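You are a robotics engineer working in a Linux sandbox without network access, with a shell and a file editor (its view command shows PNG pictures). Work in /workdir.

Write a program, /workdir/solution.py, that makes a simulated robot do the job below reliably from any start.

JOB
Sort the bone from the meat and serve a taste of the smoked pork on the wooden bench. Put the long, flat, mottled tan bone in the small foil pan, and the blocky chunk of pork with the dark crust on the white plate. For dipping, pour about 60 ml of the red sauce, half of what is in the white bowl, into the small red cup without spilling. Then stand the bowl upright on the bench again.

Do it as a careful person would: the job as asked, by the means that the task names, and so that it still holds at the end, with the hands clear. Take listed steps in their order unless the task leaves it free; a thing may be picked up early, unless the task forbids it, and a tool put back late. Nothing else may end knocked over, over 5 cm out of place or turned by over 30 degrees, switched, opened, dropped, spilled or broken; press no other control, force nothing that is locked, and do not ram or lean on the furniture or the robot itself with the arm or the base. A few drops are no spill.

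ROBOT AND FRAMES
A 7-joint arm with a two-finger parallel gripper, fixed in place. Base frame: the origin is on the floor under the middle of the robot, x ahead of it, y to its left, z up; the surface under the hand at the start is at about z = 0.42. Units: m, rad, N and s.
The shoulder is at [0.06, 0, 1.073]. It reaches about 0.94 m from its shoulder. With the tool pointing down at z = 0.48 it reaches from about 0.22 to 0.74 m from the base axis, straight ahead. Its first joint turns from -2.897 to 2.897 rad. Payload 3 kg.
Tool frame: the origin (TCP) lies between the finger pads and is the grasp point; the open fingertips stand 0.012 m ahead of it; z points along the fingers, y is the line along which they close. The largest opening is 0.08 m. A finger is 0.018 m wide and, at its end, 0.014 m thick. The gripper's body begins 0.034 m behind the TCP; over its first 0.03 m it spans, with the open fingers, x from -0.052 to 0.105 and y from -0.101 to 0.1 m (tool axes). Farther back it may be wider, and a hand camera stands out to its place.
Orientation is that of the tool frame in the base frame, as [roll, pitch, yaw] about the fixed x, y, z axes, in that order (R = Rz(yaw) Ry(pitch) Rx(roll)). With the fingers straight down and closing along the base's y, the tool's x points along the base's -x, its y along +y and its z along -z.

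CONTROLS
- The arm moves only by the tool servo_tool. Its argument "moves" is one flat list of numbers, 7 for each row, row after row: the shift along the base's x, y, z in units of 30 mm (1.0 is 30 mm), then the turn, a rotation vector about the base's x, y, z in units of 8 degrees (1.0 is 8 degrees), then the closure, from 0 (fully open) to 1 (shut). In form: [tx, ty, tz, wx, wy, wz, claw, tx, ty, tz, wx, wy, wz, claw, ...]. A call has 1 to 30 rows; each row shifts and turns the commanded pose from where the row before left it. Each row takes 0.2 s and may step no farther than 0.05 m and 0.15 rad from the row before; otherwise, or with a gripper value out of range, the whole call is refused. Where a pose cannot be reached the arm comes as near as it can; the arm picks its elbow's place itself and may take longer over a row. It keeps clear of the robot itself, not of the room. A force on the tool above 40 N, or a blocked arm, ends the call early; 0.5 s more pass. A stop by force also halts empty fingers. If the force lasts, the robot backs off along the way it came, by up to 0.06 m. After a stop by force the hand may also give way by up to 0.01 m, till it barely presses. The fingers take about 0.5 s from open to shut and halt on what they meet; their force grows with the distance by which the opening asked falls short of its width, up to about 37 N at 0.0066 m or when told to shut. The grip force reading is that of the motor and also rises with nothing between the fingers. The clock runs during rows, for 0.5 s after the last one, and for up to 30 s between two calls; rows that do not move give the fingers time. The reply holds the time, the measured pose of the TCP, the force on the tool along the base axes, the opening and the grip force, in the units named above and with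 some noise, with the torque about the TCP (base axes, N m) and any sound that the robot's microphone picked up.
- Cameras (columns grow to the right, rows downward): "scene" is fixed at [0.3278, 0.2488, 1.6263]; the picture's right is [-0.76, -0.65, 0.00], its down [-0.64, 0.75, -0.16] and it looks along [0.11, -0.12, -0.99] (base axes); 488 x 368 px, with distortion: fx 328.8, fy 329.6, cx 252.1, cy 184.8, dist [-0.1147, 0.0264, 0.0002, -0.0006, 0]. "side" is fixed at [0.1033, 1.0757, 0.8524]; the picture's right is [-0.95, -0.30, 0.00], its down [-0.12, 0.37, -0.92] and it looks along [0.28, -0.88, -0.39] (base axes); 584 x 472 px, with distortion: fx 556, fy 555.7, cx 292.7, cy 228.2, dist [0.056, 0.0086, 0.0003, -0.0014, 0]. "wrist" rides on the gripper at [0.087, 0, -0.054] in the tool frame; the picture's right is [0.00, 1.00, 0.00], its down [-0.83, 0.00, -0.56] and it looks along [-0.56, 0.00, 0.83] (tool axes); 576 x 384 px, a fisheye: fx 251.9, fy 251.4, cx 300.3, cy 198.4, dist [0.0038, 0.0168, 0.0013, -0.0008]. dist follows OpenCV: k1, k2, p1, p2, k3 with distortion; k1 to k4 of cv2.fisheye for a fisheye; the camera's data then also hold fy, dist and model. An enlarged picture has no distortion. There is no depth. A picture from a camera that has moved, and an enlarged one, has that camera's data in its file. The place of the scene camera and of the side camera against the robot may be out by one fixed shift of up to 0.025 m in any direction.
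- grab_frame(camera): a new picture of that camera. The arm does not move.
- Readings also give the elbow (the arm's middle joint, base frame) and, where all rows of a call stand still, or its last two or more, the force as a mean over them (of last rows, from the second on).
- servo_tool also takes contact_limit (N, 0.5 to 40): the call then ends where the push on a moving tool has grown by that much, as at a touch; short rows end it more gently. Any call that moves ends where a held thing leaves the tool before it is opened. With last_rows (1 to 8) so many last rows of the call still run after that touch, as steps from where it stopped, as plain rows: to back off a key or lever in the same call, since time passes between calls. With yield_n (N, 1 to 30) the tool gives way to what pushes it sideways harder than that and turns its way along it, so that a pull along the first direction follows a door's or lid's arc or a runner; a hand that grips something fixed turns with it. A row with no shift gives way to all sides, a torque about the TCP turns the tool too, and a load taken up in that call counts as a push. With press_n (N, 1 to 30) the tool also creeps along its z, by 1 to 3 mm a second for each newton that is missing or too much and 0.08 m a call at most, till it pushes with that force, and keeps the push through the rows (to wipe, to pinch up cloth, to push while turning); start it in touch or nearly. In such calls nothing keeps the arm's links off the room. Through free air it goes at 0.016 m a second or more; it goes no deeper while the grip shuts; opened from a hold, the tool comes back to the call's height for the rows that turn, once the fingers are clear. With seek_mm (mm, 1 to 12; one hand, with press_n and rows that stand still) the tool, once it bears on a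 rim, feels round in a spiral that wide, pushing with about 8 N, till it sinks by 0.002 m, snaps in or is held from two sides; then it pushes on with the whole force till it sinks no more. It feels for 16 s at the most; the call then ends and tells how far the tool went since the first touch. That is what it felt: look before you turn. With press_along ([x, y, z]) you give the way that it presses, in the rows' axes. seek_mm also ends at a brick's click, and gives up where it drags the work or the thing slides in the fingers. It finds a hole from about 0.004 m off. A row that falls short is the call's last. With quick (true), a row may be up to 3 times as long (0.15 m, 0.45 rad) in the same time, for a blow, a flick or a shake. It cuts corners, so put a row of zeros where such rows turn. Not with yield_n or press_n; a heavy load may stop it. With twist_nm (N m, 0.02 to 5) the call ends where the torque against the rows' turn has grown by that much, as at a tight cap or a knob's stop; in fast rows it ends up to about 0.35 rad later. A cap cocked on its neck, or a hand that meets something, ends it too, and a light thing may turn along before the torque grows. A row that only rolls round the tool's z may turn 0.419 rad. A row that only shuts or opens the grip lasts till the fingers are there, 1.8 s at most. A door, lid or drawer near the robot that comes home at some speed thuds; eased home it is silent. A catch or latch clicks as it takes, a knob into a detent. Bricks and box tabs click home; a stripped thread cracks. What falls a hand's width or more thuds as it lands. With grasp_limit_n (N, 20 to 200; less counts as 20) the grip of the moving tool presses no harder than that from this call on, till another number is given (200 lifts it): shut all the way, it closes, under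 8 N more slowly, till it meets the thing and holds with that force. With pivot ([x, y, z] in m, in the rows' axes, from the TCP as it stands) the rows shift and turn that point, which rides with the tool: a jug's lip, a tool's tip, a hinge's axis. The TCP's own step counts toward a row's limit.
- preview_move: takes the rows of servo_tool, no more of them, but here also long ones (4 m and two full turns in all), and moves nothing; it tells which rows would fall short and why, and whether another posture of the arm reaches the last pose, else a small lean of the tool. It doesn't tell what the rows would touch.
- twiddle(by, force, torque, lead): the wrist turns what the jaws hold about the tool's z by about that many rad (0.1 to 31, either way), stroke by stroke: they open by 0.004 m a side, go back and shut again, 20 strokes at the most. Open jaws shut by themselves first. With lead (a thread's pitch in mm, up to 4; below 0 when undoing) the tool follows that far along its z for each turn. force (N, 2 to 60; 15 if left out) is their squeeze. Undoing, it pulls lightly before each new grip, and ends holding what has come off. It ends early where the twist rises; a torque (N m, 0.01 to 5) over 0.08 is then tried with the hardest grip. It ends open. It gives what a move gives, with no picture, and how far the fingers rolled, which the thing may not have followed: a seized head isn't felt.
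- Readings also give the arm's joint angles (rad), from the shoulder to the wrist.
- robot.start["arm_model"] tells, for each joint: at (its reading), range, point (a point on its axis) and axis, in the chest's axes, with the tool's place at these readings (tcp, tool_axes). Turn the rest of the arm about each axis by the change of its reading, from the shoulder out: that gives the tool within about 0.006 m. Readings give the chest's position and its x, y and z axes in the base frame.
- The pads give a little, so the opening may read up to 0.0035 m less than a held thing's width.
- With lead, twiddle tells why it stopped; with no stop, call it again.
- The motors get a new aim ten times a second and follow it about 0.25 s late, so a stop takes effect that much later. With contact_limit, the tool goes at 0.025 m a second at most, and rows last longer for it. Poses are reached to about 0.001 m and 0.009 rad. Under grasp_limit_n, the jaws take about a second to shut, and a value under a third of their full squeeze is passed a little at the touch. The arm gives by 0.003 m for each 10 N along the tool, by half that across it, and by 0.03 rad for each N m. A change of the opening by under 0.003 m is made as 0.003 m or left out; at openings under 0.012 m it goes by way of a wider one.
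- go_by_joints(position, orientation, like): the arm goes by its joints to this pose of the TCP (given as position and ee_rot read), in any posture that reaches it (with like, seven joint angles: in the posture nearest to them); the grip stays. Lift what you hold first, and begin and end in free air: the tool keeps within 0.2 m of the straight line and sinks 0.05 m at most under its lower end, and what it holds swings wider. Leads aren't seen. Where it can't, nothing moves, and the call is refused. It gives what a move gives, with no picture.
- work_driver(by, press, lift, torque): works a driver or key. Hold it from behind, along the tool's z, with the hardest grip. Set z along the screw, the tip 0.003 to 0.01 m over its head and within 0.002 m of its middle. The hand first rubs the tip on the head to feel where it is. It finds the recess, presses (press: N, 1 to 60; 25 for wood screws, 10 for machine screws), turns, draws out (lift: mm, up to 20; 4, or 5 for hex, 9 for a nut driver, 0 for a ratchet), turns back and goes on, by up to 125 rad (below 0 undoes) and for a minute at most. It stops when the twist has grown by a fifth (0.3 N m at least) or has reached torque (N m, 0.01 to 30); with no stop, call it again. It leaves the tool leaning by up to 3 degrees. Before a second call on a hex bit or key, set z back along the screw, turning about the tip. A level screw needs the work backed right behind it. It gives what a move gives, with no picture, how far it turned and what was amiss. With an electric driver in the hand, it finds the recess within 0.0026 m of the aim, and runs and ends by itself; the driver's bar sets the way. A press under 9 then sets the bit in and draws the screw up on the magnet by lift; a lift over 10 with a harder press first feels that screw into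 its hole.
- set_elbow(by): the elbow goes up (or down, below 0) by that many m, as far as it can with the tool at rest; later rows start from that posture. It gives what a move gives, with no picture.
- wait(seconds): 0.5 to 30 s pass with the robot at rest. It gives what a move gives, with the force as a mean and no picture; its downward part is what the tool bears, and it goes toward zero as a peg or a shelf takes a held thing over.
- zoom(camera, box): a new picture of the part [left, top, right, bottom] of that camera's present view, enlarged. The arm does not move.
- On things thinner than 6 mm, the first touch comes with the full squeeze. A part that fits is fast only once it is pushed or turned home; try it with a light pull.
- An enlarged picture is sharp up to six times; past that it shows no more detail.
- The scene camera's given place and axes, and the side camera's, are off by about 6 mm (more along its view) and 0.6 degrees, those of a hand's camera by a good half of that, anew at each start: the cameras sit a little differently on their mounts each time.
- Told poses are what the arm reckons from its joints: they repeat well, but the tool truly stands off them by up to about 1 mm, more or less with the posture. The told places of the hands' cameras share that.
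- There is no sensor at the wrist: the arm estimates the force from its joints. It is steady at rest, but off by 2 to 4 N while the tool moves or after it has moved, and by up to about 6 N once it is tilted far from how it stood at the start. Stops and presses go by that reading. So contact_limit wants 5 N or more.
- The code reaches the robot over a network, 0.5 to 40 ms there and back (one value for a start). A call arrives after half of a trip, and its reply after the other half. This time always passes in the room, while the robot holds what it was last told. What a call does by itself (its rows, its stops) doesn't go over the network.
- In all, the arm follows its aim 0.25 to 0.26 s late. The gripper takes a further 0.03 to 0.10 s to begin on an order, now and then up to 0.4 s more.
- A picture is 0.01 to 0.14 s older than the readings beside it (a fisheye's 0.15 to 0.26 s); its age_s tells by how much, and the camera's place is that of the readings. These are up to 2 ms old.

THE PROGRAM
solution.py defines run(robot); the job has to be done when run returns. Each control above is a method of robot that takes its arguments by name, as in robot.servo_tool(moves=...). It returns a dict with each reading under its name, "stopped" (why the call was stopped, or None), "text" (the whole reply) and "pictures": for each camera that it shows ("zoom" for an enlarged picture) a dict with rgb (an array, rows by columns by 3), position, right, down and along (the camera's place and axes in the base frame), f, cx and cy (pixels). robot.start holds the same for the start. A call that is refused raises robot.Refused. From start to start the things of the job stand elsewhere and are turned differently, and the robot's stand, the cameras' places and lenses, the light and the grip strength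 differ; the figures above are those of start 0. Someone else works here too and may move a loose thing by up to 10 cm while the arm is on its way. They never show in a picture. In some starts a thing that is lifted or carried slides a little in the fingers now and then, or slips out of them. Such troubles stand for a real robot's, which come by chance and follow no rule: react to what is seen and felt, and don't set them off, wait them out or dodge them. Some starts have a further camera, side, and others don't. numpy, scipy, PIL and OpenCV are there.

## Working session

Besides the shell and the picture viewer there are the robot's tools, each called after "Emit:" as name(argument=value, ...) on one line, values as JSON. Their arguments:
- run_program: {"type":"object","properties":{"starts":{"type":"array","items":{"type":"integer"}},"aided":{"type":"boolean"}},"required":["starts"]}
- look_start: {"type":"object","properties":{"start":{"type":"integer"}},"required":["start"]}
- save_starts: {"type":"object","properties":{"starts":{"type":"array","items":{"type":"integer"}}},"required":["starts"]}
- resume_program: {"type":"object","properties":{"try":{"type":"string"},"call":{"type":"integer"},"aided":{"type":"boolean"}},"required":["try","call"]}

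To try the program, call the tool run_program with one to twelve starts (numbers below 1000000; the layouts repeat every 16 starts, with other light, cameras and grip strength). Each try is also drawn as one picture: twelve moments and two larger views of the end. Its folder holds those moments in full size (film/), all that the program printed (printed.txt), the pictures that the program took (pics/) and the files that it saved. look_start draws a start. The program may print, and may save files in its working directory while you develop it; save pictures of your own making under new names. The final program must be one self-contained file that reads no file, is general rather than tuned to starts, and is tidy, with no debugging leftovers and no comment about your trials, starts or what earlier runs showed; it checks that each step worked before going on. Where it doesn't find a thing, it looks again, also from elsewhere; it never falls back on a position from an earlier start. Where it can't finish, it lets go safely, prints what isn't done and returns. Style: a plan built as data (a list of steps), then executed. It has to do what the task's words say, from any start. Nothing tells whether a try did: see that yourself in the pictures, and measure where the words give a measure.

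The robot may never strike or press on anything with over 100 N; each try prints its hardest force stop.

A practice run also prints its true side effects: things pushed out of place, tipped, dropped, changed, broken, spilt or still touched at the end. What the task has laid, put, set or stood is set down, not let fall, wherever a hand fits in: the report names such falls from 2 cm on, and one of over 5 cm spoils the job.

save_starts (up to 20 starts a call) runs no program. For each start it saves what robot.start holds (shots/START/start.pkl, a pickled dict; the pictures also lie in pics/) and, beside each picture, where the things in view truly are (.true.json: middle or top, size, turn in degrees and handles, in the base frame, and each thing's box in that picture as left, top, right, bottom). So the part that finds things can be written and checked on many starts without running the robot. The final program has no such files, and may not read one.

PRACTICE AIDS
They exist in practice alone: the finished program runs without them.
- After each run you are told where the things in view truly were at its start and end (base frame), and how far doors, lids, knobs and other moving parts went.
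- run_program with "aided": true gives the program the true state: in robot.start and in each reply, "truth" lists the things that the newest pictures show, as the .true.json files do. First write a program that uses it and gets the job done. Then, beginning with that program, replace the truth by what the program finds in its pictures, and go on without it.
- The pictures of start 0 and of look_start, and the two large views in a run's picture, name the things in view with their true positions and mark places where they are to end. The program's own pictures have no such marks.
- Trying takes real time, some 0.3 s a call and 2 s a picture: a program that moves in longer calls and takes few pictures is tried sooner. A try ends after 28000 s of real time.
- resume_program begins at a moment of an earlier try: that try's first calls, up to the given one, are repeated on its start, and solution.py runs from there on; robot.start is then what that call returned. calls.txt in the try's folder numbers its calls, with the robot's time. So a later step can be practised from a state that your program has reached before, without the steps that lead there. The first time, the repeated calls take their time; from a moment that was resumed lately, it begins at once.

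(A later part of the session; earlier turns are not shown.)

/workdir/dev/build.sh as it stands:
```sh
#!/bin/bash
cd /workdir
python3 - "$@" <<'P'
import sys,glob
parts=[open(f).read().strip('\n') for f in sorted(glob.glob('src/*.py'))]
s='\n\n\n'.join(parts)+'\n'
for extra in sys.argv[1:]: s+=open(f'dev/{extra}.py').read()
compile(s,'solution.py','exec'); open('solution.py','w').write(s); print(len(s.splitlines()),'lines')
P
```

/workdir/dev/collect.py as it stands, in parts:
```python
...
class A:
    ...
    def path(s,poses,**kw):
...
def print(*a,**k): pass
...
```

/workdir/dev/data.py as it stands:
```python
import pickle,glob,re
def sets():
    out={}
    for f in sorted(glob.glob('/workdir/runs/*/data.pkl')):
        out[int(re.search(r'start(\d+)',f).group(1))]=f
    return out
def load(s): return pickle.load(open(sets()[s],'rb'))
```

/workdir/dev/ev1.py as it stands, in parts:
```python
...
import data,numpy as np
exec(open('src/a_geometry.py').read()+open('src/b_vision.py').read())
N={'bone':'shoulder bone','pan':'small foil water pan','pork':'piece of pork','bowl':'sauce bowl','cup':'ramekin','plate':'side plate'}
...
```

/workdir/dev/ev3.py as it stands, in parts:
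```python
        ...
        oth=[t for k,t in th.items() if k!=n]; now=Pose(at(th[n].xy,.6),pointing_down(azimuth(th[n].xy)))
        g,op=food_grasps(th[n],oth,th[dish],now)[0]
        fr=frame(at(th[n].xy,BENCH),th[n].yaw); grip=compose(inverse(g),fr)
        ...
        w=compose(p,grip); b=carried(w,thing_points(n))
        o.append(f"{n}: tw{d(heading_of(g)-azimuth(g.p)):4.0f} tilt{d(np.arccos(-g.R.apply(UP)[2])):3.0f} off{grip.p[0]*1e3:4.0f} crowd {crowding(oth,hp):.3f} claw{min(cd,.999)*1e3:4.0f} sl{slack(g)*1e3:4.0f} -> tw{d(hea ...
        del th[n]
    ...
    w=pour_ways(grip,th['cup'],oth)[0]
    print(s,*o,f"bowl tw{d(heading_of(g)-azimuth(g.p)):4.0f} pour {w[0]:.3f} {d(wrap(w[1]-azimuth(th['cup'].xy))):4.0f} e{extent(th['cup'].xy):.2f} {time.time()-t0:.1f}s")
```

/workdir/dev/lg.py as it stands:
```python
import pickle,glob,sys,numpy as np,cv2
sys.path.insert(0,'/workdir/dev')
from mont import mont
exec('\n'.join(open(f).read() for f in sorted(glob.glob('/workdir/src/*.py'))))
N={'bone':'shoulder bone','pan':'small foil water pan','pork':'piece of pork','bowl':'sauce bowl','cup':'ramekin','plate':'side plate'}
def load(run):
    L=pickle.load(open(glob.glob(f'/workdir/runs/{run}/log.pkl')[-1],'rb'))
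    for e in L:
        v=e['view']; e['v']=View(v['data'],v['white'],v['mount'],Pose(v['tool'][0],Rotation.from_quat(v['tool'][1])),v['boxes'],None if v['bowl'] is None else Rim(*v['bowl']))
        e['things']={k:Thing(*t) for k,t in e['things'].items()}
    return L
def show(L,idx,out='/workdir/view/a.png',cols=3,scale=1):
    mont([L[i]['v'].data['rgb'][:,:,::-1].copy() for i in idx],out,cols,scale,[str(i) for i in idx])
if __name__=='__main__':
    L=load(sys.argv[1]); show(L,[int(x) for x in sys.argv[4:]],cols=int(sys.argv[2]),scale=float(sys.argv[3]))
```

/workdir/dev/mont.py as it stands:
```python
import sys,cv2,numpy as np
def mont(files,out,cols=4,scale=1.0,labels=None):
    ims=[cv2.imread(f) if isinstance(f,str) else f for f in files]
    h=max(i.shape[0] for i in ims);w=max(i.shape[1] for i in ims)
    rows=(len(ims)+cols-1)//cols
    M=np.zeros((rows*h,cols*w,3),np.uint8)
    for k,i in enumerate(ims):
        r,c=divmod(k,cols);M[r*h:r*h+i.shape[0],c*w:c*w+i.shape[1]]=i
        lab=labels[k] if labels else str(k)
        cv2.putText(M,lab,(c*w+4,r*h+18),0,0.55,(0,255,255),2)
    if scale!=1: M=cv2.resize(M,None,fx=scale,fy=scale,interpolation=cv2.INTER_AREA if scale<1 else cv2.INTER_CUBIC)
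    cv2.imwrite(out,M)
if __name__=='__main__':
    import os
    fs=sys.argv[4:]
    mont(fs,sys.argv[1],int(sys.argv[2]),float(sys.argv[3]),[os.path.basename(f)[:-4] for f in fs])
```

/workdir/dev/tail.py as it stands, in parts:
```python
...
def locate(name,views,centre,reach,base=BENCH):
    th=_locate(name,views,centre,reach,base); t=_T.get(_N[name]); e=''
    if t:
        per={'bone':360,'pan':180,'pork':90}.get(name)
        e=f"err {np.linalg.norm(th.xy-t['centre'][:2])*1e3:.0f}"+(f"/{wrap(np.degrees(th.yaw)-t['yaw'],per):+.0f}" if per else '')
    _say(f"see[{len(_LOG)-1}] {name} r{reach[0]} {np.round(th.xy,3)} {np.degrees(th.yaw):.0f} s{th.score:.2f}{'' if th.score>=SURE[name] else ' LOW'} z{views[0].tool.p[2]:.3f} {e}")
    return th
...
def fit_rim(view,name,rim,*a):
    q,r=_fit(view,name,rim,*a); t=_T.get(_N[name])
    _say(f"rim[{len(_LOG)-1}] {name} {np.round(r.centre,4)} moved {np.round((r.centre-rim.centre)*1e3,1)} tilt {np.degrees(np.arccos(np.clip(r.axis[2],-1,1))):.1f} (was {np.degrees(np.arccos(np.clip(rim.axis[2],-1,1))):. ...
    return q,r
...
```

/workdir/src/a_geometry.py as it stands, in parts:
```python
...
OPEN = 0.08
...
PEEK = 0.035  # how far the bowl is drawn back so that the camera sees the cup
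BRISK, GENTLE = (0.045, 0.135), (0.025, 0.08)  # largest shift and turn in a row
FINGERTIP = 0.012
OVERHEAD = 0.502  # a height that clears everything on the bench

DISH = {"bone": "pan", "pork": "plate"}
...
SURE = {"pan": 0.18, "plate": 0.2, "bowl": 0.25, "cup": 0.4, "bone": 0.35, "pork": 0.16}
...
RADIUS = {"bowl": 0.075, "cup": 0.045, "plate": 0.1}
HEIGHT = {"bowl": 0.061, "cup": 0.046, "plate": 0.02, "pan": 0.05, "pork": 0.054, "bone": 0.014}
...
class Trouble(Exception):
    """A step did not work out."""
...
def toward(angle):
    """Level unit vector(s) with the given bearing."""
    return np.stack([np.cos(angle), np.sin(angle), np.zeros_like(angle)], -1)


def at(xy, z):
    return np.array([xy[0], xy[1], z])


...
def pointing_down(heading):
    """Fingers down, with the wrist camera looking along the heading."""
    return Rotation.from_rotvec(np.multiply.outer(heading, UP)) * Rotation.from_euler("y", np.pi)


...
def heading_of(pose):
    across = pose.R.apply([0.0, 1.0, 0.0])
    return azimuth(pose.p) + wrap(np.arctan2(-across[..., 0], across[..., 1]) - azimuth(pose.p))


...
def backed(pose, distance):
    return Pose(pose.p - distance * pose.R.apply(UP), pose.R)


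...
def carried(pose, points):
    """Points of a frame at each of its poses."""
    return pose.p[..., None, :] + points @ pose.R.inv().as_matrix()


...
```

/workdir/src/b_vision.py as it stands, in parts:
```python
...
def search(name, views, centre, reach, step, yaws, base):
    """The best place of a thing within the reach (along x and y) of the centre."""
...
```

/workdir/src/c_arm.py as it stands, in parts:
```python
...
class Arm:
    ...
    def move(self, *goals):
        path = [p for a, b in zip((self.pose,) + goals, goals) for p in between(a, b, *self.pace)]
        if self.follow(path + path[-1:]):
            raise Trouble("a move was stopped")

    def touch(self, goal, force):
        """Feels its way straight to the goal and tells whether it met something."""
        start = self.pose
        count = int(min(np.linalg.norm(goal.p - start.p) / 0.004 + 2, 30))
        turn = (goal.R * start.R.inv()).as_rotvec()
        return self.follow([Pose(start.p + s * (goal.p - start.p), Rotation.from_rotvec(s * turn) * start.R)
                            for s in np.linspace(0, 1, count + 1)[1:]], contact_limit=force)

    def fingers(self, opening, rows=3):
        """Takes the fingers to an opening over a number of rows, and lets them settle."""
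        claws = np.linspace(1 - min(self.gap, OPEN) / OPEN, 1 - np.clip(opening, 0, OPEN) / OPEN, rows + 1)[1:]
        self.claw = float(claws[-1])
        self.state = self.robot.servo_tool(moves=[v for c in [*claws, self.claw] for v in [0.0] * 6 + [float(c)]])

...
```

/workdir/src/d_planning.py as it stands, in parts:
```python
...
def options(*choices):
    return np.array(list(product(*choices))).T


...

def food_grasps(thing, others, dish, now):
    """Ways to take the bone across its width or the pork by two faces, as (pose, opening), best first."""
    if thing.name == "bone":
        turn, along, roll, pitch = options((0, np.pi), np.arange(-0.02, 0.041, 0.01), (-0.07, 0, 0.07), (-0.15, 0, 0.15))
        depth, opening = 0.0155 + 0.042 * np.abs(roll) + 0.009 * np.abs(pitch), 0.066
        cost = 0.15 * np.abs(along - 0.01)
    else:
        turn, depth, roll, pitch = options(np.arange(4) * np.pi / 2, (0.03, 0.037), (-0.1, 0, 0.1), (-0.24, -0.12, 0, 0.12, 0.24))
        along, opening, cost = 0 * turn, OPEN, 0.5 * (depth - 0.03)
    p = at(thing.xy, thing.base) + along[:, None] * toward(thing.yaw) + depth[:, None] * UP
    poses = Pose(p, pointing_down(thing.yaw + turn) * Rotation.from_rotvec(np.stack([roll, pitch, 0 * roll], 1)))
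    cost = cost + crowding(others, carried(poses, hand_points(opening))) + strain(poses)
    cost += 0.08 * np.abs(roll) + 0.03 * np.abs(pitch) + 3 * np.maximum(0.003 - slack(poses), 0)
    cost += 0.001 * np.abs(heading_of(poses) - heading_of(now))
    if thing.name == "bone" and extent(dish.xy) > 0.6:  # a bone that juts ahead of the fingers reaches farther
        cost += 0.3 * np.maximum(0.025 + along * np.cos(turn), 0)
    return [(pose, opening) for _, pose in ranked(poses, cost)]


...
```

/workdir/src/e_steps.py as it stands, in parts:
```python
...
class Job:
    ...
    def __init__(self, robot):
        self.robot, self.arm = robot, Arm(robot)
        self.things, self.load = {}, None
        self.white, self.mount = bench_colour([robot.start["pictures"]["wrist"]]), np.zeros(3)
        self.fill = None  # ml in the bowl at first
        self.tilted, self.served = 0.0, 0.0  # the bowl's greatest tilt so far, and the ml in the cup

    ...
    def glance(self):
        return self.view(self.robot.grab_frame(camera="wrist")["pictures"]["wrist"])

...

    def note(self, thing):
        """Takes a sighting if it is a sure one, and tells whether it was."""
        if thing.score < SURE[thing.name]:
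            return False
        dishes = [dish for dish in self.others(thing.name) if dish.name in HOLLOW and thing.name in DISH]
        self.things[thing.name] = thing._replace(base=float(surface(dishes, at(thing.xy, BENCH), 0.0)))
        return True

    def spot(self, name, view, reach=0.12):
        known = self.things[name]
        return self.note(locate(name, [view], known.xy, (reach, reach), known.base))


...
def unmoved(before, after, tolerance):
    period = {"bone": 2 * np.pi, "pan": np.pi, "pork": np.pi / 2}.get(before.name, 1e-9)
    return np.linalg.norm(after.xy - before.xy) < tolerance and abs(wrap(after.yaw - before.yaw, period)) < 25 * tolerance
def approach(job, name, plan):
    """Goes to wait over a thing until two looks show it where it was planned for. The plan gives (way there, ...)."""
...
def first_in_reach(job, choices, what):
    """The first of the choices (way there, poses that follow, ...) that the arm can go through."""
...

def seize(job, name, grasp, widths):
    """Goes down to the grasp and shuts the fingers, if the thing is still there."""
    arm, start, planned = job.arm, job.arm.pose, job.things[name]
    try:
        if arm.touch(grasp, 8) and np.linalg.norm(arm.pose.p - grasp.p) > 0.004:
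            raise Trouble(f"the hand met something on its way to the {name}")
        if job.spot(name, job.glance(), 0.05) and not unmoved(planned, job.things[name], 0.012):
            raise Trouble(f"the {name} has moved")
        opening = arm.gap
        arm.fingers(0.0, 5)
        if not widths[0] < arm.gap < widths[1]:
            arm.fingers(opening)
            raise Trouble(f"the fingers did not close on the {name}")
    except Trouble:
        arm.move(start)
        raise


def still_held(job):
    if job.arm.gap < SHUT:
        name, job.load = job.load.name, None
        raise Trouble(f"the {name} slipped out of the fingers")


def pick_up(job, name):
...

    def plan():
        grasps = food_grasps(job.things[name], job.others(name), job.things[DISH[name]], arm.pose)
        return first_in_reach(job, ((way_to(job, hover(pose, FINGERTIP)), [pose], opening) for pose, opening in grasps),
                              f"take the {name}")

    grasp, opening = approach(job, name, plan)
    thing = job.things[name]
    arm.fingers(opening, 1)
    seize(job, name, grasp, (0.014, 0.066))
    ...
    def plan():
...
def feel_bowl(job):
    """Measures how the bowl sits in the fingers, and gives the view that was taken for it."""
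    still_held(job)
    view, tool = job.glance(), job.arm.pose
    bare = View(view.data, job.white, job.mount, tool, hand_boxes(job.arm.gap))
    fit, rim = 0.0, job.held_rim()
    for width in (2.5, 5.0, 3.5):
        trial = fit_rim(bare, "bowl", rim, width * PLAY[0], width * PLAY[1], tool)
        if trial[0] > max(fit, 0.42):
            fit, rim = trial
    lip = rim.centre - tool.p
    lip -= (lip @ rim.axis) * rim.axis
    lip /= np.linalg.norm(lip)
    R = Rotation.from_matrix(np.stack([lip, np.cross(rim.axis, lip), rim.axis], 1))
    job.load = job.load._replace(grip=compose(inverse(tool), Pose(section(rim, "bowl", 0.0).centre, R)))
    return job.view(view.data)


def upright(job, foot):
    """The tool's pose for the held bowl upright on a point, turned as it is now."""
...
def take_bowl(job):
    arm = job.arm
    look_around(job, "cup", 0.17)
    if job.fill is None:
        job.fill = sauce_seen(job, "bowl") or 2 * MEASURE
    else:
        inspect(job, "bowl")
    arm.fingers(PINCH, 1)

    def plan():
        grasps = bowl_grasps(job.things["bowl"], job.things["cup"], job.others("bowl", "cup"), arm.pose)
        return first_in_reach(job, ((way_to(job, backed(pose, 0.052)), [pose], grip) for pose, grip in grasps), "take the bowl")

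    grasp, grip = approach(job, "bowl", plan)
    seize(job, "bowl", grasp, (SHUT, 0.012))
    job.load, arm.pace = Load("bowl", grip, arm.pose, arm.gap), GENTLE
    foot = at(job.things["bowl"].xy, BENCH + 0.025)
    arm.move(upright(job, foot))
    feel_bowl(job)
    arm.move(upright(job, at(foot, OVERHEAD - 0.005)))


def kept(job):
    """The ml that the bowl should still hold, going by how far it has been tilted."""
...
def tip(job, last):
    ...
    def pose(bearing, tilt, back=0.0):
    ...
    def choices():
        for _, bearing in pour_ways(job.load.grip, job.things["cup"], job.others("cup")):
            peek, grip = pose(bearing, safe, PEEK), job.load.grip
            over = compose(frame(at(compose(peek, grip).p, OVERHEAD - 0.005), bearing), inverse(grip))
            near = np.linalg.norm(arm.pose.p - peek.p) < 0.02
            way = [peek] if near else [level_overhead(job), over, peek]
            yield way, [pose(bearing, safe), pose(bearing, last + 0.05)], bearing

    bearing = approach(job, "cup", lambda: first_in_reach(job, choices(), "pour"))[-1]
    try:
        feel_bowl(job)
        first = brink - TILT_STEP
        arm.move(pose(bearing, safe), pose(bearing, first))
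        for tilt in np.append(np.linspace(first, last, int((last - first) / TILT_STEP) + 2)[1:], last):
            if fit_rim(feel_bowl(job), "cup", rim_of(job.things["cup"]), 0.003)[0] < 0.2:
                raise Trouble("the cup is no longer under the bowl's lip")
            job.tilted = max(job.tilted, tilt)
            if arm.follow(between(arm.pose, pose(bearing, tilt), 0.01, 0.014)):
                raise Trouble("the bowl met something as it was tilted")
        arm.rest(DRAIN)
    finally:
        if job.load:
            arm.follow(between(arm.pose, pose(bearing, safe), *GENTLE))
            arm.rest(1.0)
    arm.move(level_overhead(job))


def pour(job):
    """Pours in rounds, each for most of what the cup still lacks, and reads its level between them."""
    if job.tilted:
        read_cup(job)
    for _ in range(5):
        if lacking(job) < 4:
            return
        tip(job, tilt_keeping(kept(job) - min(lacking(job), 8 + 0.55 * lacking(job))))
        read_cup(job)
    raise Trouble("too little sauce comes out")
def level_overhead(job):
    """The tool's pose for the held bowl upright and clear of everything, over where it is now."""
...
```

```bash
cd /workdir && python3 - <<'E'
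import re
def sub(f,a,b,n=1):
    s=open(f).read(); assert s.count(a)>=1,(f,a); open(f,'w').write(s.replace(a,b)) if n==0 else open(f,'w').write(s.replace(a,b,n))
A,C,D,E='src/a_geometry.py','src/c_arm.py','src/d_planning.py','src/e_steps.py'
sub(A,"BRISK, GENTLE = (0.045, 0.135), (0.025, 0.08)  # largest shift and turn in a row",
      "BRISK, GENTLE = (0.045, 0.135), (0.003, 0.025)  # largest shift and turn in a row; a jolt at speed slops the sauce")
sub(A,"FINGERTIP = 0.012\n","FINGERTIP = 0.012\nHOLD = 0.016  # the least of the bowl's wall that the fingers are to cover\n")
sub(C,"""    def touch(self, goal, force):
        \"\"\"Feels its way straight to the goal and tells whether it met something.\"\"\"
        start = self.pose
        count = int(min(np.linalg.norm(goal.p - start.p) / 0.004 + 2, 30))
""","""    def touch(self, goal, force, step=0.003):
        \"\"\"Feels its way straight to the goal and tells whether it met something.\"\"\"
        start = self.pose
        count = int(np.linalg.norm(goal.p - start.p) / step + 2)
""")
sub(D,'''def food_grasps(thing, others, dish, now):
    """Ways to take the bone across its width or the pork by two faces, as (pose, opening), best first."""
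    if thing.name == "bone":
        turn, along, roll, pitch = options((0, np.pi), np.arange(-0.02, 0.041, 0.01), (-0.07, 0, 0.07), (-0.15, 0, 0.15))
        depth, opening = 0.0155 + 0.042 * np.abs(roll) + 0.009 * np.abs(pitch), 0.066
        cost = 0.15 * np.abs(along - 0.01)
    else:
        turn, depth, roll, pitch = options(np.arange(4) * np.pi / 2, (0.03, 0.037), (-0.1, 0, 0.1), (-0.24, -0.12, 0, 0.12, 0.24))
        along, opening, cost = 0 * turn, OPEN, 0.5 * (depth - 0.03)
''','''def food_grasps(thing, others, dish, now, misses):
    """Ways to take the bone across its width or the pork by two faces, as (pose, opening), best first."""
    if thing.name == "bone":  # its edge is thin, so the fingertips go down to the bench, lowest at its wide side
        turn, along, roll, pitch = options((0, np.pi), np.arange(-0.04, 0.041, 0.01), (-0.04, 0, 0.04), np.linspace(-0.3, 0.3, 7))
        depth, opening = FINGERTIP * np.cos(pitch) + 0.042 * np.abs(roll) + 0.009 * np.abs(np.sin(pitch)), 0.066
        cost = 0.15 * np.abs(along - (0.01, -0.01, 0.025)[misses % 3]) + 0.8 * np.abs(roll) + 0.08 * np.maximum(pitch * np.cos(turn), 0)
    else:
        turn, depth, roll, pitch = options(np.arange(4) * np.pi / 2, (0.03, 0.037), (-0.1, 0, 0.1), (-0.24, -0.12, 0, 0.12, 0.24))
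        along, opening, cost = 0 * turn, OPEN, 0.5 * (depth - 0.03)
''')
E
cat > /tmp/t.py <<'E'
import sys;sys.path.insert(0,'dev')
from lg import *
for turn in (0,np.pi):
    R=pointing_down(turn)*Rotation.from_rotvec([0,0.2,0])
    print(turn,[np.round(R.apply([x,0,.012])*1e3,1) for x in(-.009,.009)],np.round(R.apply([.087,0,-.054])*1e3))
E
python3 /tmp/t.py
```

```text
0 [array([  6.4,   0. , -13.5]), array([-11.2,   0. , -10. ])] [-75.   0.  70.]
3.141592653589793 [array([ -6.4,   0. , -13.5]), array([ 11.2,  -0. , -10. ])] [75. -0. 70.]
```

```bash
cd /workdir && python3 - <<'E'
def sub(f,a,b):
    s=open(f).read(); assert s.count(a)==1,(f,a,s.count(a)); open(f,'w').write(s.replace(a,b))
A,C,D,E='src/a_geometry.py','src/c_arm.py','src/d_planning.py','src/e_steps.py'
sub(D,"np.linspace(-0.3, 0.3, 7))","np.linspace(-0.2, 0.3, 6))")
sub(D,"""        cost = 0.15 * np.abs(along - (0.01, -0.01, 0.025)[misses % 3]) + 0.8 * np.abs(roll) + 0.08 * np.maximum(pitch * np.cos(turn), 0)
""","""        cost = 0.15 * np.abs(along - (0.01, -0.01, 0.025)[misses % 3]) + 0.8 * np.abs(roll)
        cost += 0.08 * np.maximum(-pitch * np.cos(turn), 0) + 0.03 * np.maximum(-pitch, 0)
""")
sub(E,"""        self.fill = None  # ml""","""        self.misses = 0  # grasps that failed
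        self.fill = None  # ml""")
sub(E,'''    def note(self, thing):
        """Takes a sighting if it is a sure one, and tells whether it was."""
        if thing.score < SURE[thing.name]:
            return False
''','''    def note(self, thing):
        """Takes a sighting if it is a sure one, or a fair one that confirms the last, and tells whether it was."""
        confirms = thing.name in self.things and unmoved(self.things[thing.name], thing, 0.006)
        if thing.score < SURE[thing.name] * (0.5 if confirms else 1.0):
            return False
''')
sub(E,'''def seize(job, name, grasp, widths):
    """Goes down to the grasp and shuts the fingers, if the thing is still there."""
    arm, start, planned = job.arm, job.arm.pose, job.things[name]
    try:
        if arm.touch(grasp, 8) and np.linalg.norm(arm.pose.p - grasp.p) > 0.004:
            raise Trouble(f"the hand met something on its way to the {name}")
        if job.spot(name, job.glance(), 0.05) and not unmoved(planned, job.things[name], 0.012):
            raise Trouble(f"the {name} has moved")
        opening = arm.gap
        arm.fingers(0.0, 5)
        if not widths[0] < arm.gap < widths[1]:
            arm.fingers(opening)
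            raise Trouble(f"the fingers did not close on the {name}")
    except Trouble:
        arm.move(start)
        raise
''','''def has_moved(job, name):
    """Whether the thing shows clearly better at another place than where it is thought to be."""
    known, views = job.things[name], [job.glance()]
    here = search(name, views, known.xy, (0.006, 0.006), 0.002, [known.yaw], known.base)
    best = locate(name, views, known.xy, (0.1, 0.1), known.base)
    return not unmoved(known, best, 0.012) and best.score > 1.4 * here.score and job.note(best)


def seize(job, name, grasp, widths):
    """Goes down to the grasp and shuts the fingers, if the thing is still there."""
    arm, start, opening = job.arm, job.arm.pose, job.arm.gap
    try:
        met = arm.touch(backed(grasp, 0.003), 8)
        if met or has_moved(job, name):
            raise Trouble(f"the hand met something on its way to the {name}" if met else f"the {name} has moved")
        arm.touch(backed(grasp, -0.002 if name == "bone" else 0.0), 5, 0.001)
        height = arm.pose.p[2]
        arm.fingers(0.0, 6)
        if not widths[0] < arm.gap < widths[1] or arm.pose.p[2] > height + 0.005:
            arm.fingers(opening)
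            raise Trouble(f"the fingers did not close on the {name}")
    except Trouble:
        job.misses += 1
        arm.move(start)
        raise
''')
sub(E,"job.things[DISH[name]], arm.pose)","job.things[DISH[name]], arm.pose, job.misses)")
sub(E,"""        name, job.load = job.load.name, None
""","""        name, job.load, job.misses = job.load.name, None, job.misses + 1
""")
sub(E,"    for width in (2.5, 5.0, 3.5):\n","    for width in (2.5, 5.0, 9.0, 3.5):\n")
sub(E,'''    arm.move(upright(job, at(foot, OVERHEAD - 0.005)))


def kept''','''    arm.move(level_overhead(job))


def firmly_held(job):
    """Like feel_bowl, but the fingers must still cover enough of the bowl's wall."""
    view, grip = feel_bowl(job), job.load.grip
    if FINGERTIP - carried(grip, np.array([[-RADIUS["bowl"], 0.0, HEIGHT["bowl"]]]))[0, 2] < HOLD:
        raise Trouble("the bowl is sliding out of the fingers")
    return view


def kept''')
sub(E,"""    bearing = approach(job, "cup", lambda: first_in_reach(job, choices(), "pour"))[-1]
    try:
        feel_bowl(job)
""","""    def plan():
        firmly_held(job)
        return first_in_reach(job, choices(), "pour")

    bearing = approach(job, "cup", plan)[-1]
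    try:
        firmly_held(job)
""")
sub(E,"fit_rim(feel_bowl(job), \"cup\"","fit_rim(firmly_held(job), \"cup\"")
s=open(E).read().replace("OVERHEAD - 0.005","OVERHEAD"); open(E,'w').write(s)
E
sed -i 's/th\[dish\],now)\[0\]/th[dish],now,0)[0]/; s/np.arccos(-g.R.apply(UP)\[2\])/np.arccos(min(1,-g.R.apply(UP)[2]))/; s/np.arccos(w.R.apply(UP)\[2\])/np.arccos(min(1,w.R.apply(UP)[2]))/' dev/ev3.py
python3 - <<'E'
s=open('/workdir/dev/ev3.py').read()
s=s.replace('o.append(f"{n}: tw','o.append(f"{n}: rp{np.round((pointing_down(heading_of(g)).inv()*g.R).as_rotvec()[:2],2)} al{(g.p[:2]-th[n].xy)@toward(th[n].yaw)[:2]*1e3:3.0f} tw').replace("print(s,*o,","print(s,o[0]);0 and print(s,*o,")
open('/workdir/dev/ev3b.py','w').write(s)
E
python3 dev/ev3b.py
```

```text
16 bone: rp[0. 0.] al-20 tw -36 tilt  0 off -20 crowd 0.000 claw 999 sl  81 -> tw  31 tilt  0 off  0 z  8 drop  6 |
17 bone: rp[0. 0.] al 20 tw  92 tilt  0 off -20 crowd 0.000 claw 102 sl  81 -> tw  62 tilt  0 off  0 z  9 drop  7 |
18 bone: rp[-0.  0.] al-20 tw -48 tilt  0 off -20 crowd 0.006 claw 999 sl  79 -> tw  62 tilt  0 off  0 z  9 drop  7 |
19 bone: rp[0. 0.] al-30 tw -22 tilt  0 off  30 crowd 0.006 claw 999 sl  49 -> tw -96 tilt  0 off 22 z 20 drop  3 |
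20 bone: rp[0.04 0.  ] al-20 tw  46 tilt  2 off -20 crowd 0.059 claw 999 sl  52 -> tw  41 tilt  9 off 10 z 24 drop 14 |
21 bone: rp[ 0.04 -0.2 ] al-40 tw  52 tilt 12 off  42 crowd 0.029 claw 999 sl  62 -> tw  58 tilt  0 off 42 z 26 drop  1 |
22 bone: rp[-0.  0.] al-20 tw -56 tilt  0 off -20 crowd 0.000 claw 999 sl  53 -> tw  52 tilt  9 off 10 z 21 drop 11 |
23 bone: rp[0. 0.] al-20 tw -25 tilt  0 off -20 crowd 0.000 claw 999 sl  30 -> tw  33 tilt  5 off 22 z 23 drop  5 |
24 bone: rp[ 0.  -0.2] al-40 tw -56 tilt 11 off -37 crowd 0.029 claw 999 sl  65 -> tw  53 tilt  0 off  0 z 19 drop 17 |
25 bone: rp[ 0.  -0.2] al-40 tw -36 tilt 11 off -37 crowd 0.029 claw 999 sl  81 -> tw  54 tilt  0 off 10 z 16 drop 14 |
26 bone: rp[ 0. -0.] al-20 tw -50 tilt  0 off -20 crowd 0.029 claw 999 sl  66 -> tw  51 tilt  0 off  0 z 15 drop 13 |
27 bone: rp[0. 0.] al 20 tw -42 tilt  0 off -20 crowd 0.000 claw 120 sl  85 -> tw -31 tilt  0 off  0 z  8 drop  6 |
28 bone: rp[-0.   0.1] al 40 tw  97 tilt  6 off  39 crowd 0.002 claw  80 sl  87 -> tw -19 tilt  5 off  0 z  7 drop -0 |
29 bone: rp[0.04 0.2 ] al-40 tw  33 tilt 12 off  36 crowd 0.014 claw  31 sl  11 -> tw -97 tilt  0 off 10 z 14 drop 11 |
30 bone: rp[0. 0.] al-20 tw -55 tilt  0 off -20 crowd 0.000 claw 999 sl  53 -> tw  61 tilt  5 off  0 z 15 drop 10 |
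31 bone: rp[-0. -0.] al 20 tw -75 tilt  0 off -20 crowd 0.000 claw  21 sl  85 -> tw  72 tilt  0 off  0 z 11 drop  9 |
```

```bash
cd /workdir && dev/build.sh tail
```

```text
1263 lines
```

Emit:
run_program(starts=[33,35,36,37,40,45], aided=true)

```text
start 33: the program ran to its end; ended at 386 s after 179 calls; force stops 0; side effects: none; picture: runs/019_start33/film.png
truly, at the start (base frame, m): shoulder bone middle [0.35, 0.168, 0.426], turned -61.0 degrees; small foil water pan middle [0.627, 0.258, 0.445], turned 82.0 degrees; piece of pork middle [0.574, -0.279, 0.447], turned 174.0 degrees; side plate middle [0.408, -0.557, 0.43], turned -87.0 degrees; sauce bowl middle [0.448, -0.096, 0.451], turned -155.0 degrees; ramekin middle [0.364, -0.28, 0.443], turned -176.0 degrees; right deck bench top [0.49, -0.1, 0.42], turned -90.0 degrees
truly, at the end (base frame, m): shoulder bone middle [0.641, 0.271, 0.43], turned -125.0 degrees; small foil water pan middle [0.627, 0.258, 0.445], turned 82.0 degrees; piece of pork middle [0.41, -0.56, 0.453], turned 122.0 degrees; side plate middle [0.408, -0.557, 0.43], turned -87.0 degrees; sauce bowl middle [0.449, -0.099, 0.451], turned -167.0 degrees; ramekin middle [0.364, -0.28, 0.443], turned -176.0 degrees; right deck bench top [0.49, -0.1, 0.42], turned -90.0 degrees
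Trying to put the bone in the foil pan: a move was stopped.
While letting go: the bone slipped out of the fingers.
About 58 ml of sauce are in the cup.
The job is done.

start 35: the program ran to its end; ended at 371 s after 177 calls; force stops 0; side effects: none; picture: runs/019_start35/film.png
truly, at the start (base frame, m): shoulder bone middle [0.462, 0.315, 0.426], turned -165.0 degrees; small foil water pan middle [0.661, 0.305, 0.445], turned -85.0 degrees; piece of pork middle [0.63, 0.021, 0.447], turned 51.0 degrees; side plate middle [0.573, -0.381, 0.43], turned 153.0 degrees; sauce bowl middle [0.441, 0.143, 0.451], turned -123.0 degrees; ramekin middle [0.508, -0.08, 0.443], turned 29.0 degrees; right deck bench top [0.54, -0.1, 0.42], turned -90.0 degrees
truly, at the end (base frame, m): shoulder bone middle [0.648, 0.304, 0.43], turned 108.0 degrees; small foil water pan middle [0.661, 0.305, 0.445], turned -85.0 degrees; piece of pork middle [0.575, -0.383, 0.453], turned 57.0 degrees; side plate middle [0.573, -0.381, 0.43], turned 153.0 degrees; sauce bowl middle [0.443, 0.142, 0.451], turned -132.0 degrees; ramekin middle [0.508, -0.08, 0.443], turned 29.0 degrees; right deck bench top [0.54, -0.1, 0.42], turned -90.0 degrees
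About 58 ml of sauce are in the cup.
The job is done.

start 36: the program ran to its end; ended at 366 s after 174 calls; force stops 0; side effects: none; picture: runs/019_start36/film.png
truly, at the start (base frame, m): shoulder bone middle [0.609, -0.038, 0.426], turned 41.0 degrees; small foil water pan middle [0.721, -0.17, 0.445], turned -135.0 degrees; piece of pork middle [0.545, -0.289, 0.447], turned -82.0 degrees; side plate middle [0.161, -0.519, 0.43], turned -63.0 degrees; sauce bowl middle [0.436, -0.175, 0.451], turned 55.0 degrees; ramekin middle [0.352, -0.358, 0.443], turned 47.0 degrees; right deck bench top [0.311, -0.452, 0.42], turned -135.0 degrees; meat claw middle [0.79, 0.083, 0.431], turned -135.0 degrees
truly, at the end (base frame, m): shoulder bone middle [0.714, -0.166, 0.43], turned 57.0 degrees; small foil water pan middle [0.721, -0.17, 0.445], turned -135.0 degrees; piece of pork middle [0.161, -0.52, 0.453], turned -169.0 degrees; side plate middle [0.161, -0.519, 0.43], turned -63.0 degrees; sauce bowl middle [0.437, -0.178, 0.451], turned 52.0 degrees; ramekin middle [0.352, -0.358, 0.443], turned 47.0 degrees; right deck bench top [0.311, -0.452, 0.42], turned -135.0 degrees
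About 57 ml of sauce are in the cup.
The job is done.

start 37: the program ran to its end; ended at 365 s after 174 calls; force stops 0; side effects: none; picture: runs/019_start37/film.png
truly, at the start (base frame, m): shoulder bone middle [0.445, 0.293, 0.426], turned -87.0 degrees; small foil water pan middle [0.611, 0.421, 0.445], turned 11.0 degrees; piece of pork middle [0.545, 0.265, 0.447], turned 168.0 degrees; side plate middle [0.615, -0.348, 0.43], turned 93.0 degrees; sauce bowl middle [0.392, 0.062, 0.451], turned 136.0 degrees; ramekin middle [0.563, 0.009, 0.443], turned 65.0 degrees; right deck bench top [0.49, 0.15, 0.42], turned -90.0 degrees
truly, at the end (base frame, m): shoulder bone middle [0.581, 0.4, 0.452], turned -83.0 degrees; small foil water pan middle [0.613, 0.416, 0.445], turned 11.0 degrees; piece of pork middle [0.617, -0.35, 0.453], turned 58.0 degrees; side plate middle [0.615, -0.348, 0.43], turned 93.0 degrees; sauce bowl middle [0.391, 0.062, 0.451], turned 139.0 degrees; ramekin middle [0.563, 0.009, 0.443], turned 65.0 degrees; right deck bench top [0.49, 0.15, 0.42], turned -90.0 degrees
About 60 ml of sauce are in the cup.
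The job is done.

start 40: the program ran to its end; ended at 356 s after 164 calls; force stops 0; side effects: none; picture: runs/019_start40/film.png
truly, at the start (base frame, m): shoulder bone middle [0.41, 0.389, 0.426], turned -4.0 degrees; small foil water pan middle [0.63, 0.372, 0.445], turned -90.0 degrees; piece of pork middle [0.629, 0.143, 0.447], turned -42.0 degrees; side plate middle [0.432, -0.29, 0.43], turned -70.0 degrees; sauce bowl middle [0.444, 0.236, 0.451], turned -84.0 degrees; ramekin middle [0.398, 0.021, 0.443], turned -42.0 degrees; right deck bench top [0.54, -0.1, 0.42], turned -90.0 degrees
truly, at the end (base frame, m): shoulder bone middle [0.62, 0.365, 0.43], turned 95.0 degrees; small foil water pan middle [0.63, 0.372, 0.445], turned -90.0 degrees; piece of pork middle [0.431, -0.289, 0.453], turned -128.0 degrees; side plate middle [0.432, -0.29, 0.43], turned -70.0 degrees; sauce bowl middle [0.447, 0.234, 0.451], turned -86.0 degrees; ramekin middle [0.398, 0.021, 0.443], turned -42.0 degrees; right deck bench top [0.54, -0.1, 0.42], turned -90.0 degrees
About 56 ml of sauce are in the cup.
The job is done.

start 45: the program ran to its end; ended at 351 s after 163 calls; force stops 0; side effects: none; picture: runs/019_start45/film.png
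truly, at the start (base frame, m): shoulder bone middle [0.453, 0.403, 0.426], turned -99.0 degrees; small foil water pan middle [0.614, 0.324, 0.445], turned -85.0 degrees; piece of pork middle [0.696, -0.115, 0.447], turned 82.0 degrees; side plate middle [0.43, -0.244, 0.43], turned -90.0 degrees; sauce bowl middle [0.415, 0.122, 0.451], turned -176.0 degrees; ramekin middle [0.583, 0.027, 0.443], turned -11.0 degrees; right deck bench top [0.54, 0.1, 0.42], turned -90.0 degrees
truly, at the end (base frame, m): shoulder bone middle [0.615, 0.322, 0.43], turned -79.0 degrees; small foil water pan middle [0.614, 0.324, 0.445], turned -85.0 degrees; piece of pork middle [0.433, -0.247, 0.453], turned 57.0 degrees; side plate middle [0.43, -0.244, 0.43], turned -90.0 degrees; sauce bowl middle [0.418, 0.119, 0.451], turned 174.0 degrees; ramekin middle [0.583, 0.027, 0.443], turned -11.0 degrees; right deck bench top [0.54, 0.1, 0.42], turned -90.0 degrees
About 56 ml of sauce are in the cup.
The job is done.
```

View /workdir/runs/019_start37/film.png

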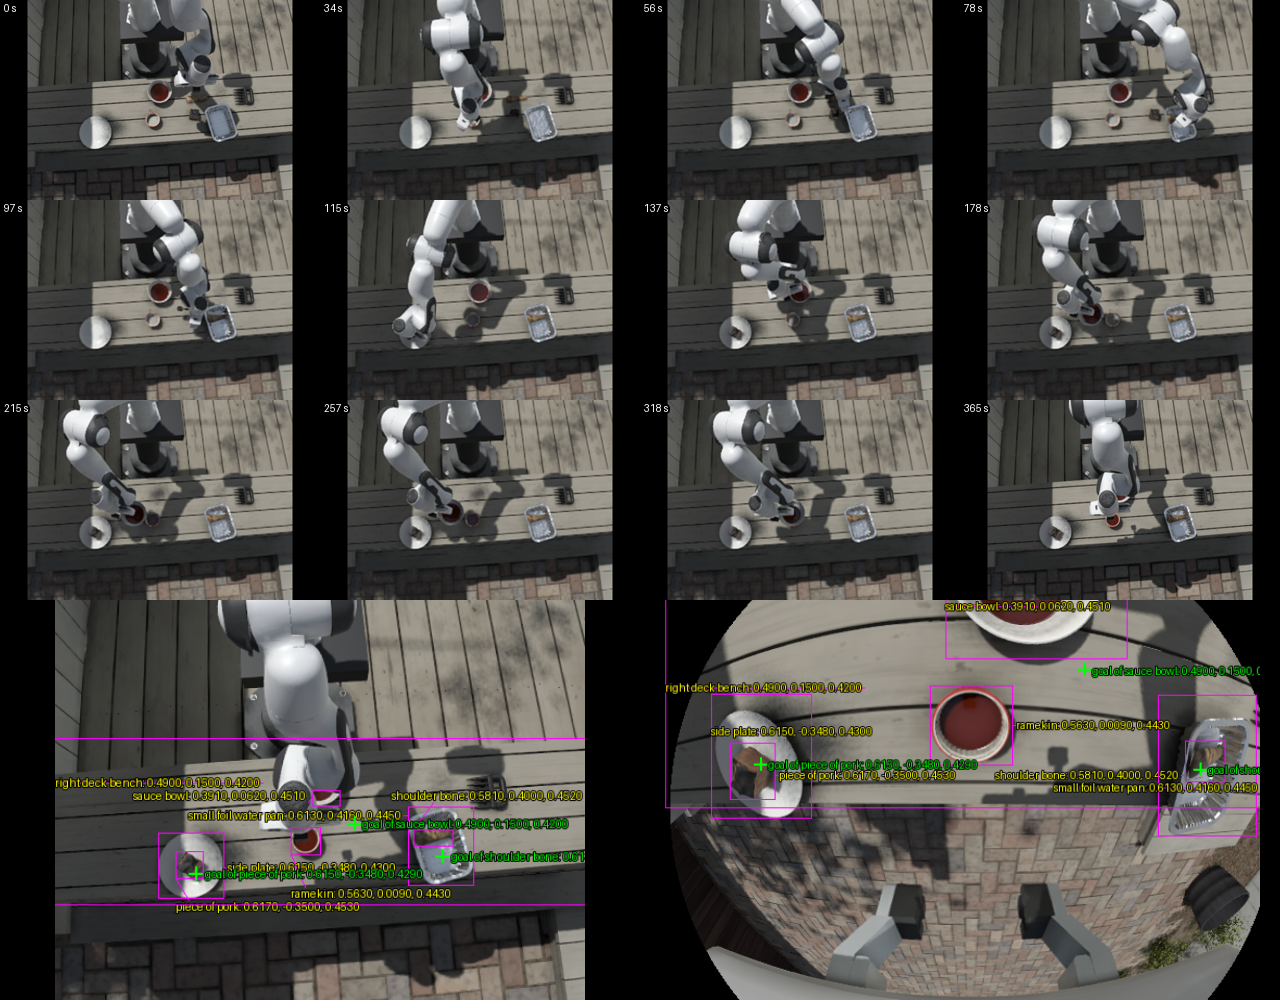

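```bash
cd /workdir && awk '/== pick_up \(.bone/{f=1} /== pick_up \(.pork/{f=0} f' runs/019_start37/log.txt | cut -c1-190; echo; awk '/== pick_up \(.bone/{f=1} /== pick_up \(.pork/{f=0} f' runs/019_start33/log.txt | cut -c1-190 | grep -v see
```

```text
  34.2 == pick_up ('bone',)
   #19 t37.6 n13 p[0.4453, 0.29, 0.6098] e[3.14, 0.007, -2.496] F[-0.1, 1.0, 0.3] gap0.0799 0.0  []
  37.6 see[10] bone r0.12 [0.443 0.294] 272 s0.85 z0.610 err 2/-1
   #21 t40.7 n9 p[0.6044, 0.4081, 0.6098] e[3.14, -0.005, -2.503] F[-1.0, 0.0, 0.3] gap0.0799 0.1  []
  40.7 see[11] pan r0.12 [0.611 0.42 ] 12 s0.52 z0.610 err 1/+1
   #23 t43.6 n8 p[0.5456, 0.2595, 0.6095] e[-3.138, 0.007, -2.649] F[-0.7, 2.5, 0.3] gap0.0799 0.1  []
  43.6 see[12] pork r0.12 [0.542 0.263] 74 s0.49 z0.610 err 4/-4
   #26 t47.6 n14 p[0.4422, 0.3346, 0.5145] e[-3.1, 0.192, -1.526] F[-1.3, 1.3, 0.9] gap0.0799 0.0  []
  47.6 see[13] bone r0.12 [0.444 0.295] 274 s0.86 z0.514 err 2/+1
  47.6 see[14] bone r0.03 [0.444 0.295] 274 s0.85 z0.514 err 2/+1
   #29 t50.2 n2 p[0.4423, 0.3345, 0.5146] e[-3.1, 0.192, -1.526] F[-1.0, 1.2, 1.0] gap0.0659 0.1  []
   #30 t56.1 n27 p[0.4419, 0.3345, 0.4383] e[-3.1, 0.208, -1.534] F[-0.5, 1.3, 0.9] gap0.0659 0.2  []
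  56.1 see[15] bone r0.1 [0.444 0.274] 274 s0.76 z0.438 err 19/+1
   #32 t59.1 n7 p[0.4426, 0.3349, 0.4358] e[-3.103, 0.199, -1.534] F[0.0, 1.0, 1.7] gap0.0659 0.3 stopped in row 7: the force on the tool changed by as much as was asked; the commanded pose 
   #33 t61.4 n7 p[0.4424, 0.3341, 0.4356] e[-3.101, 0.197, -1.534] F[-0.4, 1.6, 1.6] gap0.0292 31.6  []
   #34 t62.8 n4 p[0.442, 0.3339, 0.5096] e[-3.103, 0.199, -1.534] F[-0.1, 1.3, 0.4] gap0.0292 31.8  []
  62.8 == put_down ('bone',)
   #36 t64.8 n7 p[0.5762, 0.4291, 0.51] e[-3.098, 0.194, -1.43] F[-0.4, 1.1, -0.7] gap0.0292 31.5  []
  64.8 see[16] pan r0.12 [0.61  0.422] 11 s0.42 z0.510 err 1/-0
  64.8 see[17] pan r0.03 [0.609 0.422] 11 s0.40 z0.510 err 2/-0
   #40 t70.6 n19 p[0.5754, 0.4293, 0.4567] e[-3.098, 0.199, -1.438] F[-1.8, 1.5, 1.7] gap0.0292 31.1  []
   #41 t73.4 n7 p[0.5754, 0.4291, 0.4564] e[-3.105, 0.201, -1.438] F[-2.0, 0.3, 1.9] gap0.0443 0.0  []
   #42 t74.8 n4 p[0.5745, 0.4153, 0.5204] e[-3.105, 0.201, -1.438] F[-0.5, 1.8, 0.9] gap0.0443 0.1  []
  74.8 == lies_in_dish ('bone',)
   #43 t78.3 n15 p[0.5993, 0.4154, 0.6099] e[-3.138, -0.002, -2.482] F[-0.4, 0.6, 0.5] gap0.0443 0.1  []
  78.3 see[18] pan r0.12 [0.612 0.414] 12 s0.52 z0.610 err 2/+1
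  78.3 see[18] bone r0.12 [0.588 0.396] 286 s0.74 z0.610 err 8/+9

  34.2 == pick_up ('bone',)
   #19 t39.0 n20 p[0.35, 0.1687, 0.6102] e[-3.14, 0.005, -2.622] F[0.7, 0.4, 1.2] gap0.0799 0.0  []
   #22 t44.1 n19 p[0.355, 0.1501, 0.5138] e[3.14, -0.002, -1.073] F[0.8, 0.8, 0.5] gap0.0799 0.1  []
   #25 t45.9 n2 p[0.36, 0.1488, 0.5137] e[3.14, -0.002, -1.051] F[0.6, 1.0, 0.8] gap0.0799 0.1  []
   #28 t48.6 n2 p[0.3599, 0.1488, 0.5137] e[3.14, -0.002, -1.051] F[0.6, 1.1, 0.8] gap0.0659 0.0  []
   #29 t54.7 n28 p[0.3597, 0.1485, 0.4351] e[3.14, 0.007, -1.042] F[-1.3, 1.0, 1.9] gap0.0659 0.0  []
   #31 t57.8 n7 p[0.3601, 0.1488, 0.4326] e[-3.138, 0.002, -1.049] F[1.0, 0.8, 0.8] gap0.0659 0.1 stopped in row 7: the force on the tool changed by as much as was asked; the commanded pose 
   #32 t59.9 n7 p[0.3601, 0.1488, 0.4325] e[-3.138, 0.002, -1.049] F[0.4, 0.6, 0.6] gap0.0446 43.6  []
   #33 t61.2 n4 p[0.3597, 0.1485, 0.5143] e[-3.138, 0.0, -1.049] F[0.1, 1.2, 0.1] gap0.0446 43.6  []
  61.2 == put_down ('bone',)
   #35 t63.0 n11 p[0.5145, 0.2016, 0.5146] e[3.14, -0.002, -1.405] F[-0.6, 0.9, 0.7] gap0.0 33.8 stopped in row 6: the held thing left the tool; the commanded pose is now the measured one []
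  63.0 TROUBLE a move was stopped
  64.0 == pick_up ('bone',)
   #37 t68.0 n17 p[0.3501, 0.1653, 0.6096] e[-3.14, -0.002, -2.621] F[0.1, 0.4, 1.0] gap0.0 33.6  []
   #39 t70.2 n4 p[0.3961, 0.1964, 0.6108] e[-3.142, 0.0, -2.613] F[0.1, 0.9, 1.7] gap0.0 33.7  []
   #42 t74.7 n16 p[0.402, 0.1786, 0.5136] e[3.138, 0.005, -1.328] F[-0.6, 1.7, 0.8] gap0.0 33.9  []
   #45 t77.6 n2 p[0.402, 0.1786, 0.5136] e[3.138, 0.005, -1.33] F[-0.5, 1.6, 0.8] gap0.0659 0.0  []
   #46 t83.8 n28 p[0.4016, 0.1782, 0.4346] e[3.14, -0.004, -1.321] F[0.2, 2.5, 1.7] gap0.0659 0.0  []
   #48 t86.3 n6 p[0.4018, 0.1782, 0.4323] e[3.142, -0.003, -1.328] F[0.2, 1.5, 1.0] gap0.0659 0.1 stopped in row 6: the force on the tool changed by as much as was asked; the commanded pose 
   #49 t88.7 n7 p[0.4016, 0.178, 0.4326] e[-3.135, 0.0, -1.33] F[0.0, 1.5, 0.7] gap0.0439 43.0  []
   #50 t90.0 n4 p[0.4017, 0.1776, 0.5145] e[-3.135, -0.002, -1.33] F[0.2, 1.0, -1.0] gap0.0439 43.5  []
  90.0 == put_down ('bone',)
   #52 t92.8 n11 p[0.6307, 0.2573, 0.5147] e[3.142, 0.0, -2.184] F[0.0, 1.6, 0.5] gap0.0436 41.5  []
   #56 t100.4 n27 p[0.6307, 0.2573, 0.4395] e[-3.135, 0.003, -2.188] F[-0.2, 1.7, 1.7] gap0.0436 41.4  []
   #57 t103.6 n7 p[0.6307, 0.2573, 0.4384] e[-3.128, 0.0, -2.19] F[-0.1, 0.9, 1.6] gap0.0583 0.2  []
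   #58 t105.2 n5 p[0.6292, 0.2572, 0.5221] e[-3.128, 0.0, -2.189] F[-0.5, 1.4, 0.4] gap0.0583 0.0  []
 105.2 == lies_in_dish ('bone',)
   #59 t107.5 n9 p[0.6276, 0.2593, 0.6103] e[3.136, 0.004, -2.719] F[-0.3, 1.0, 0.5] gap0.0583 0.0  []
```

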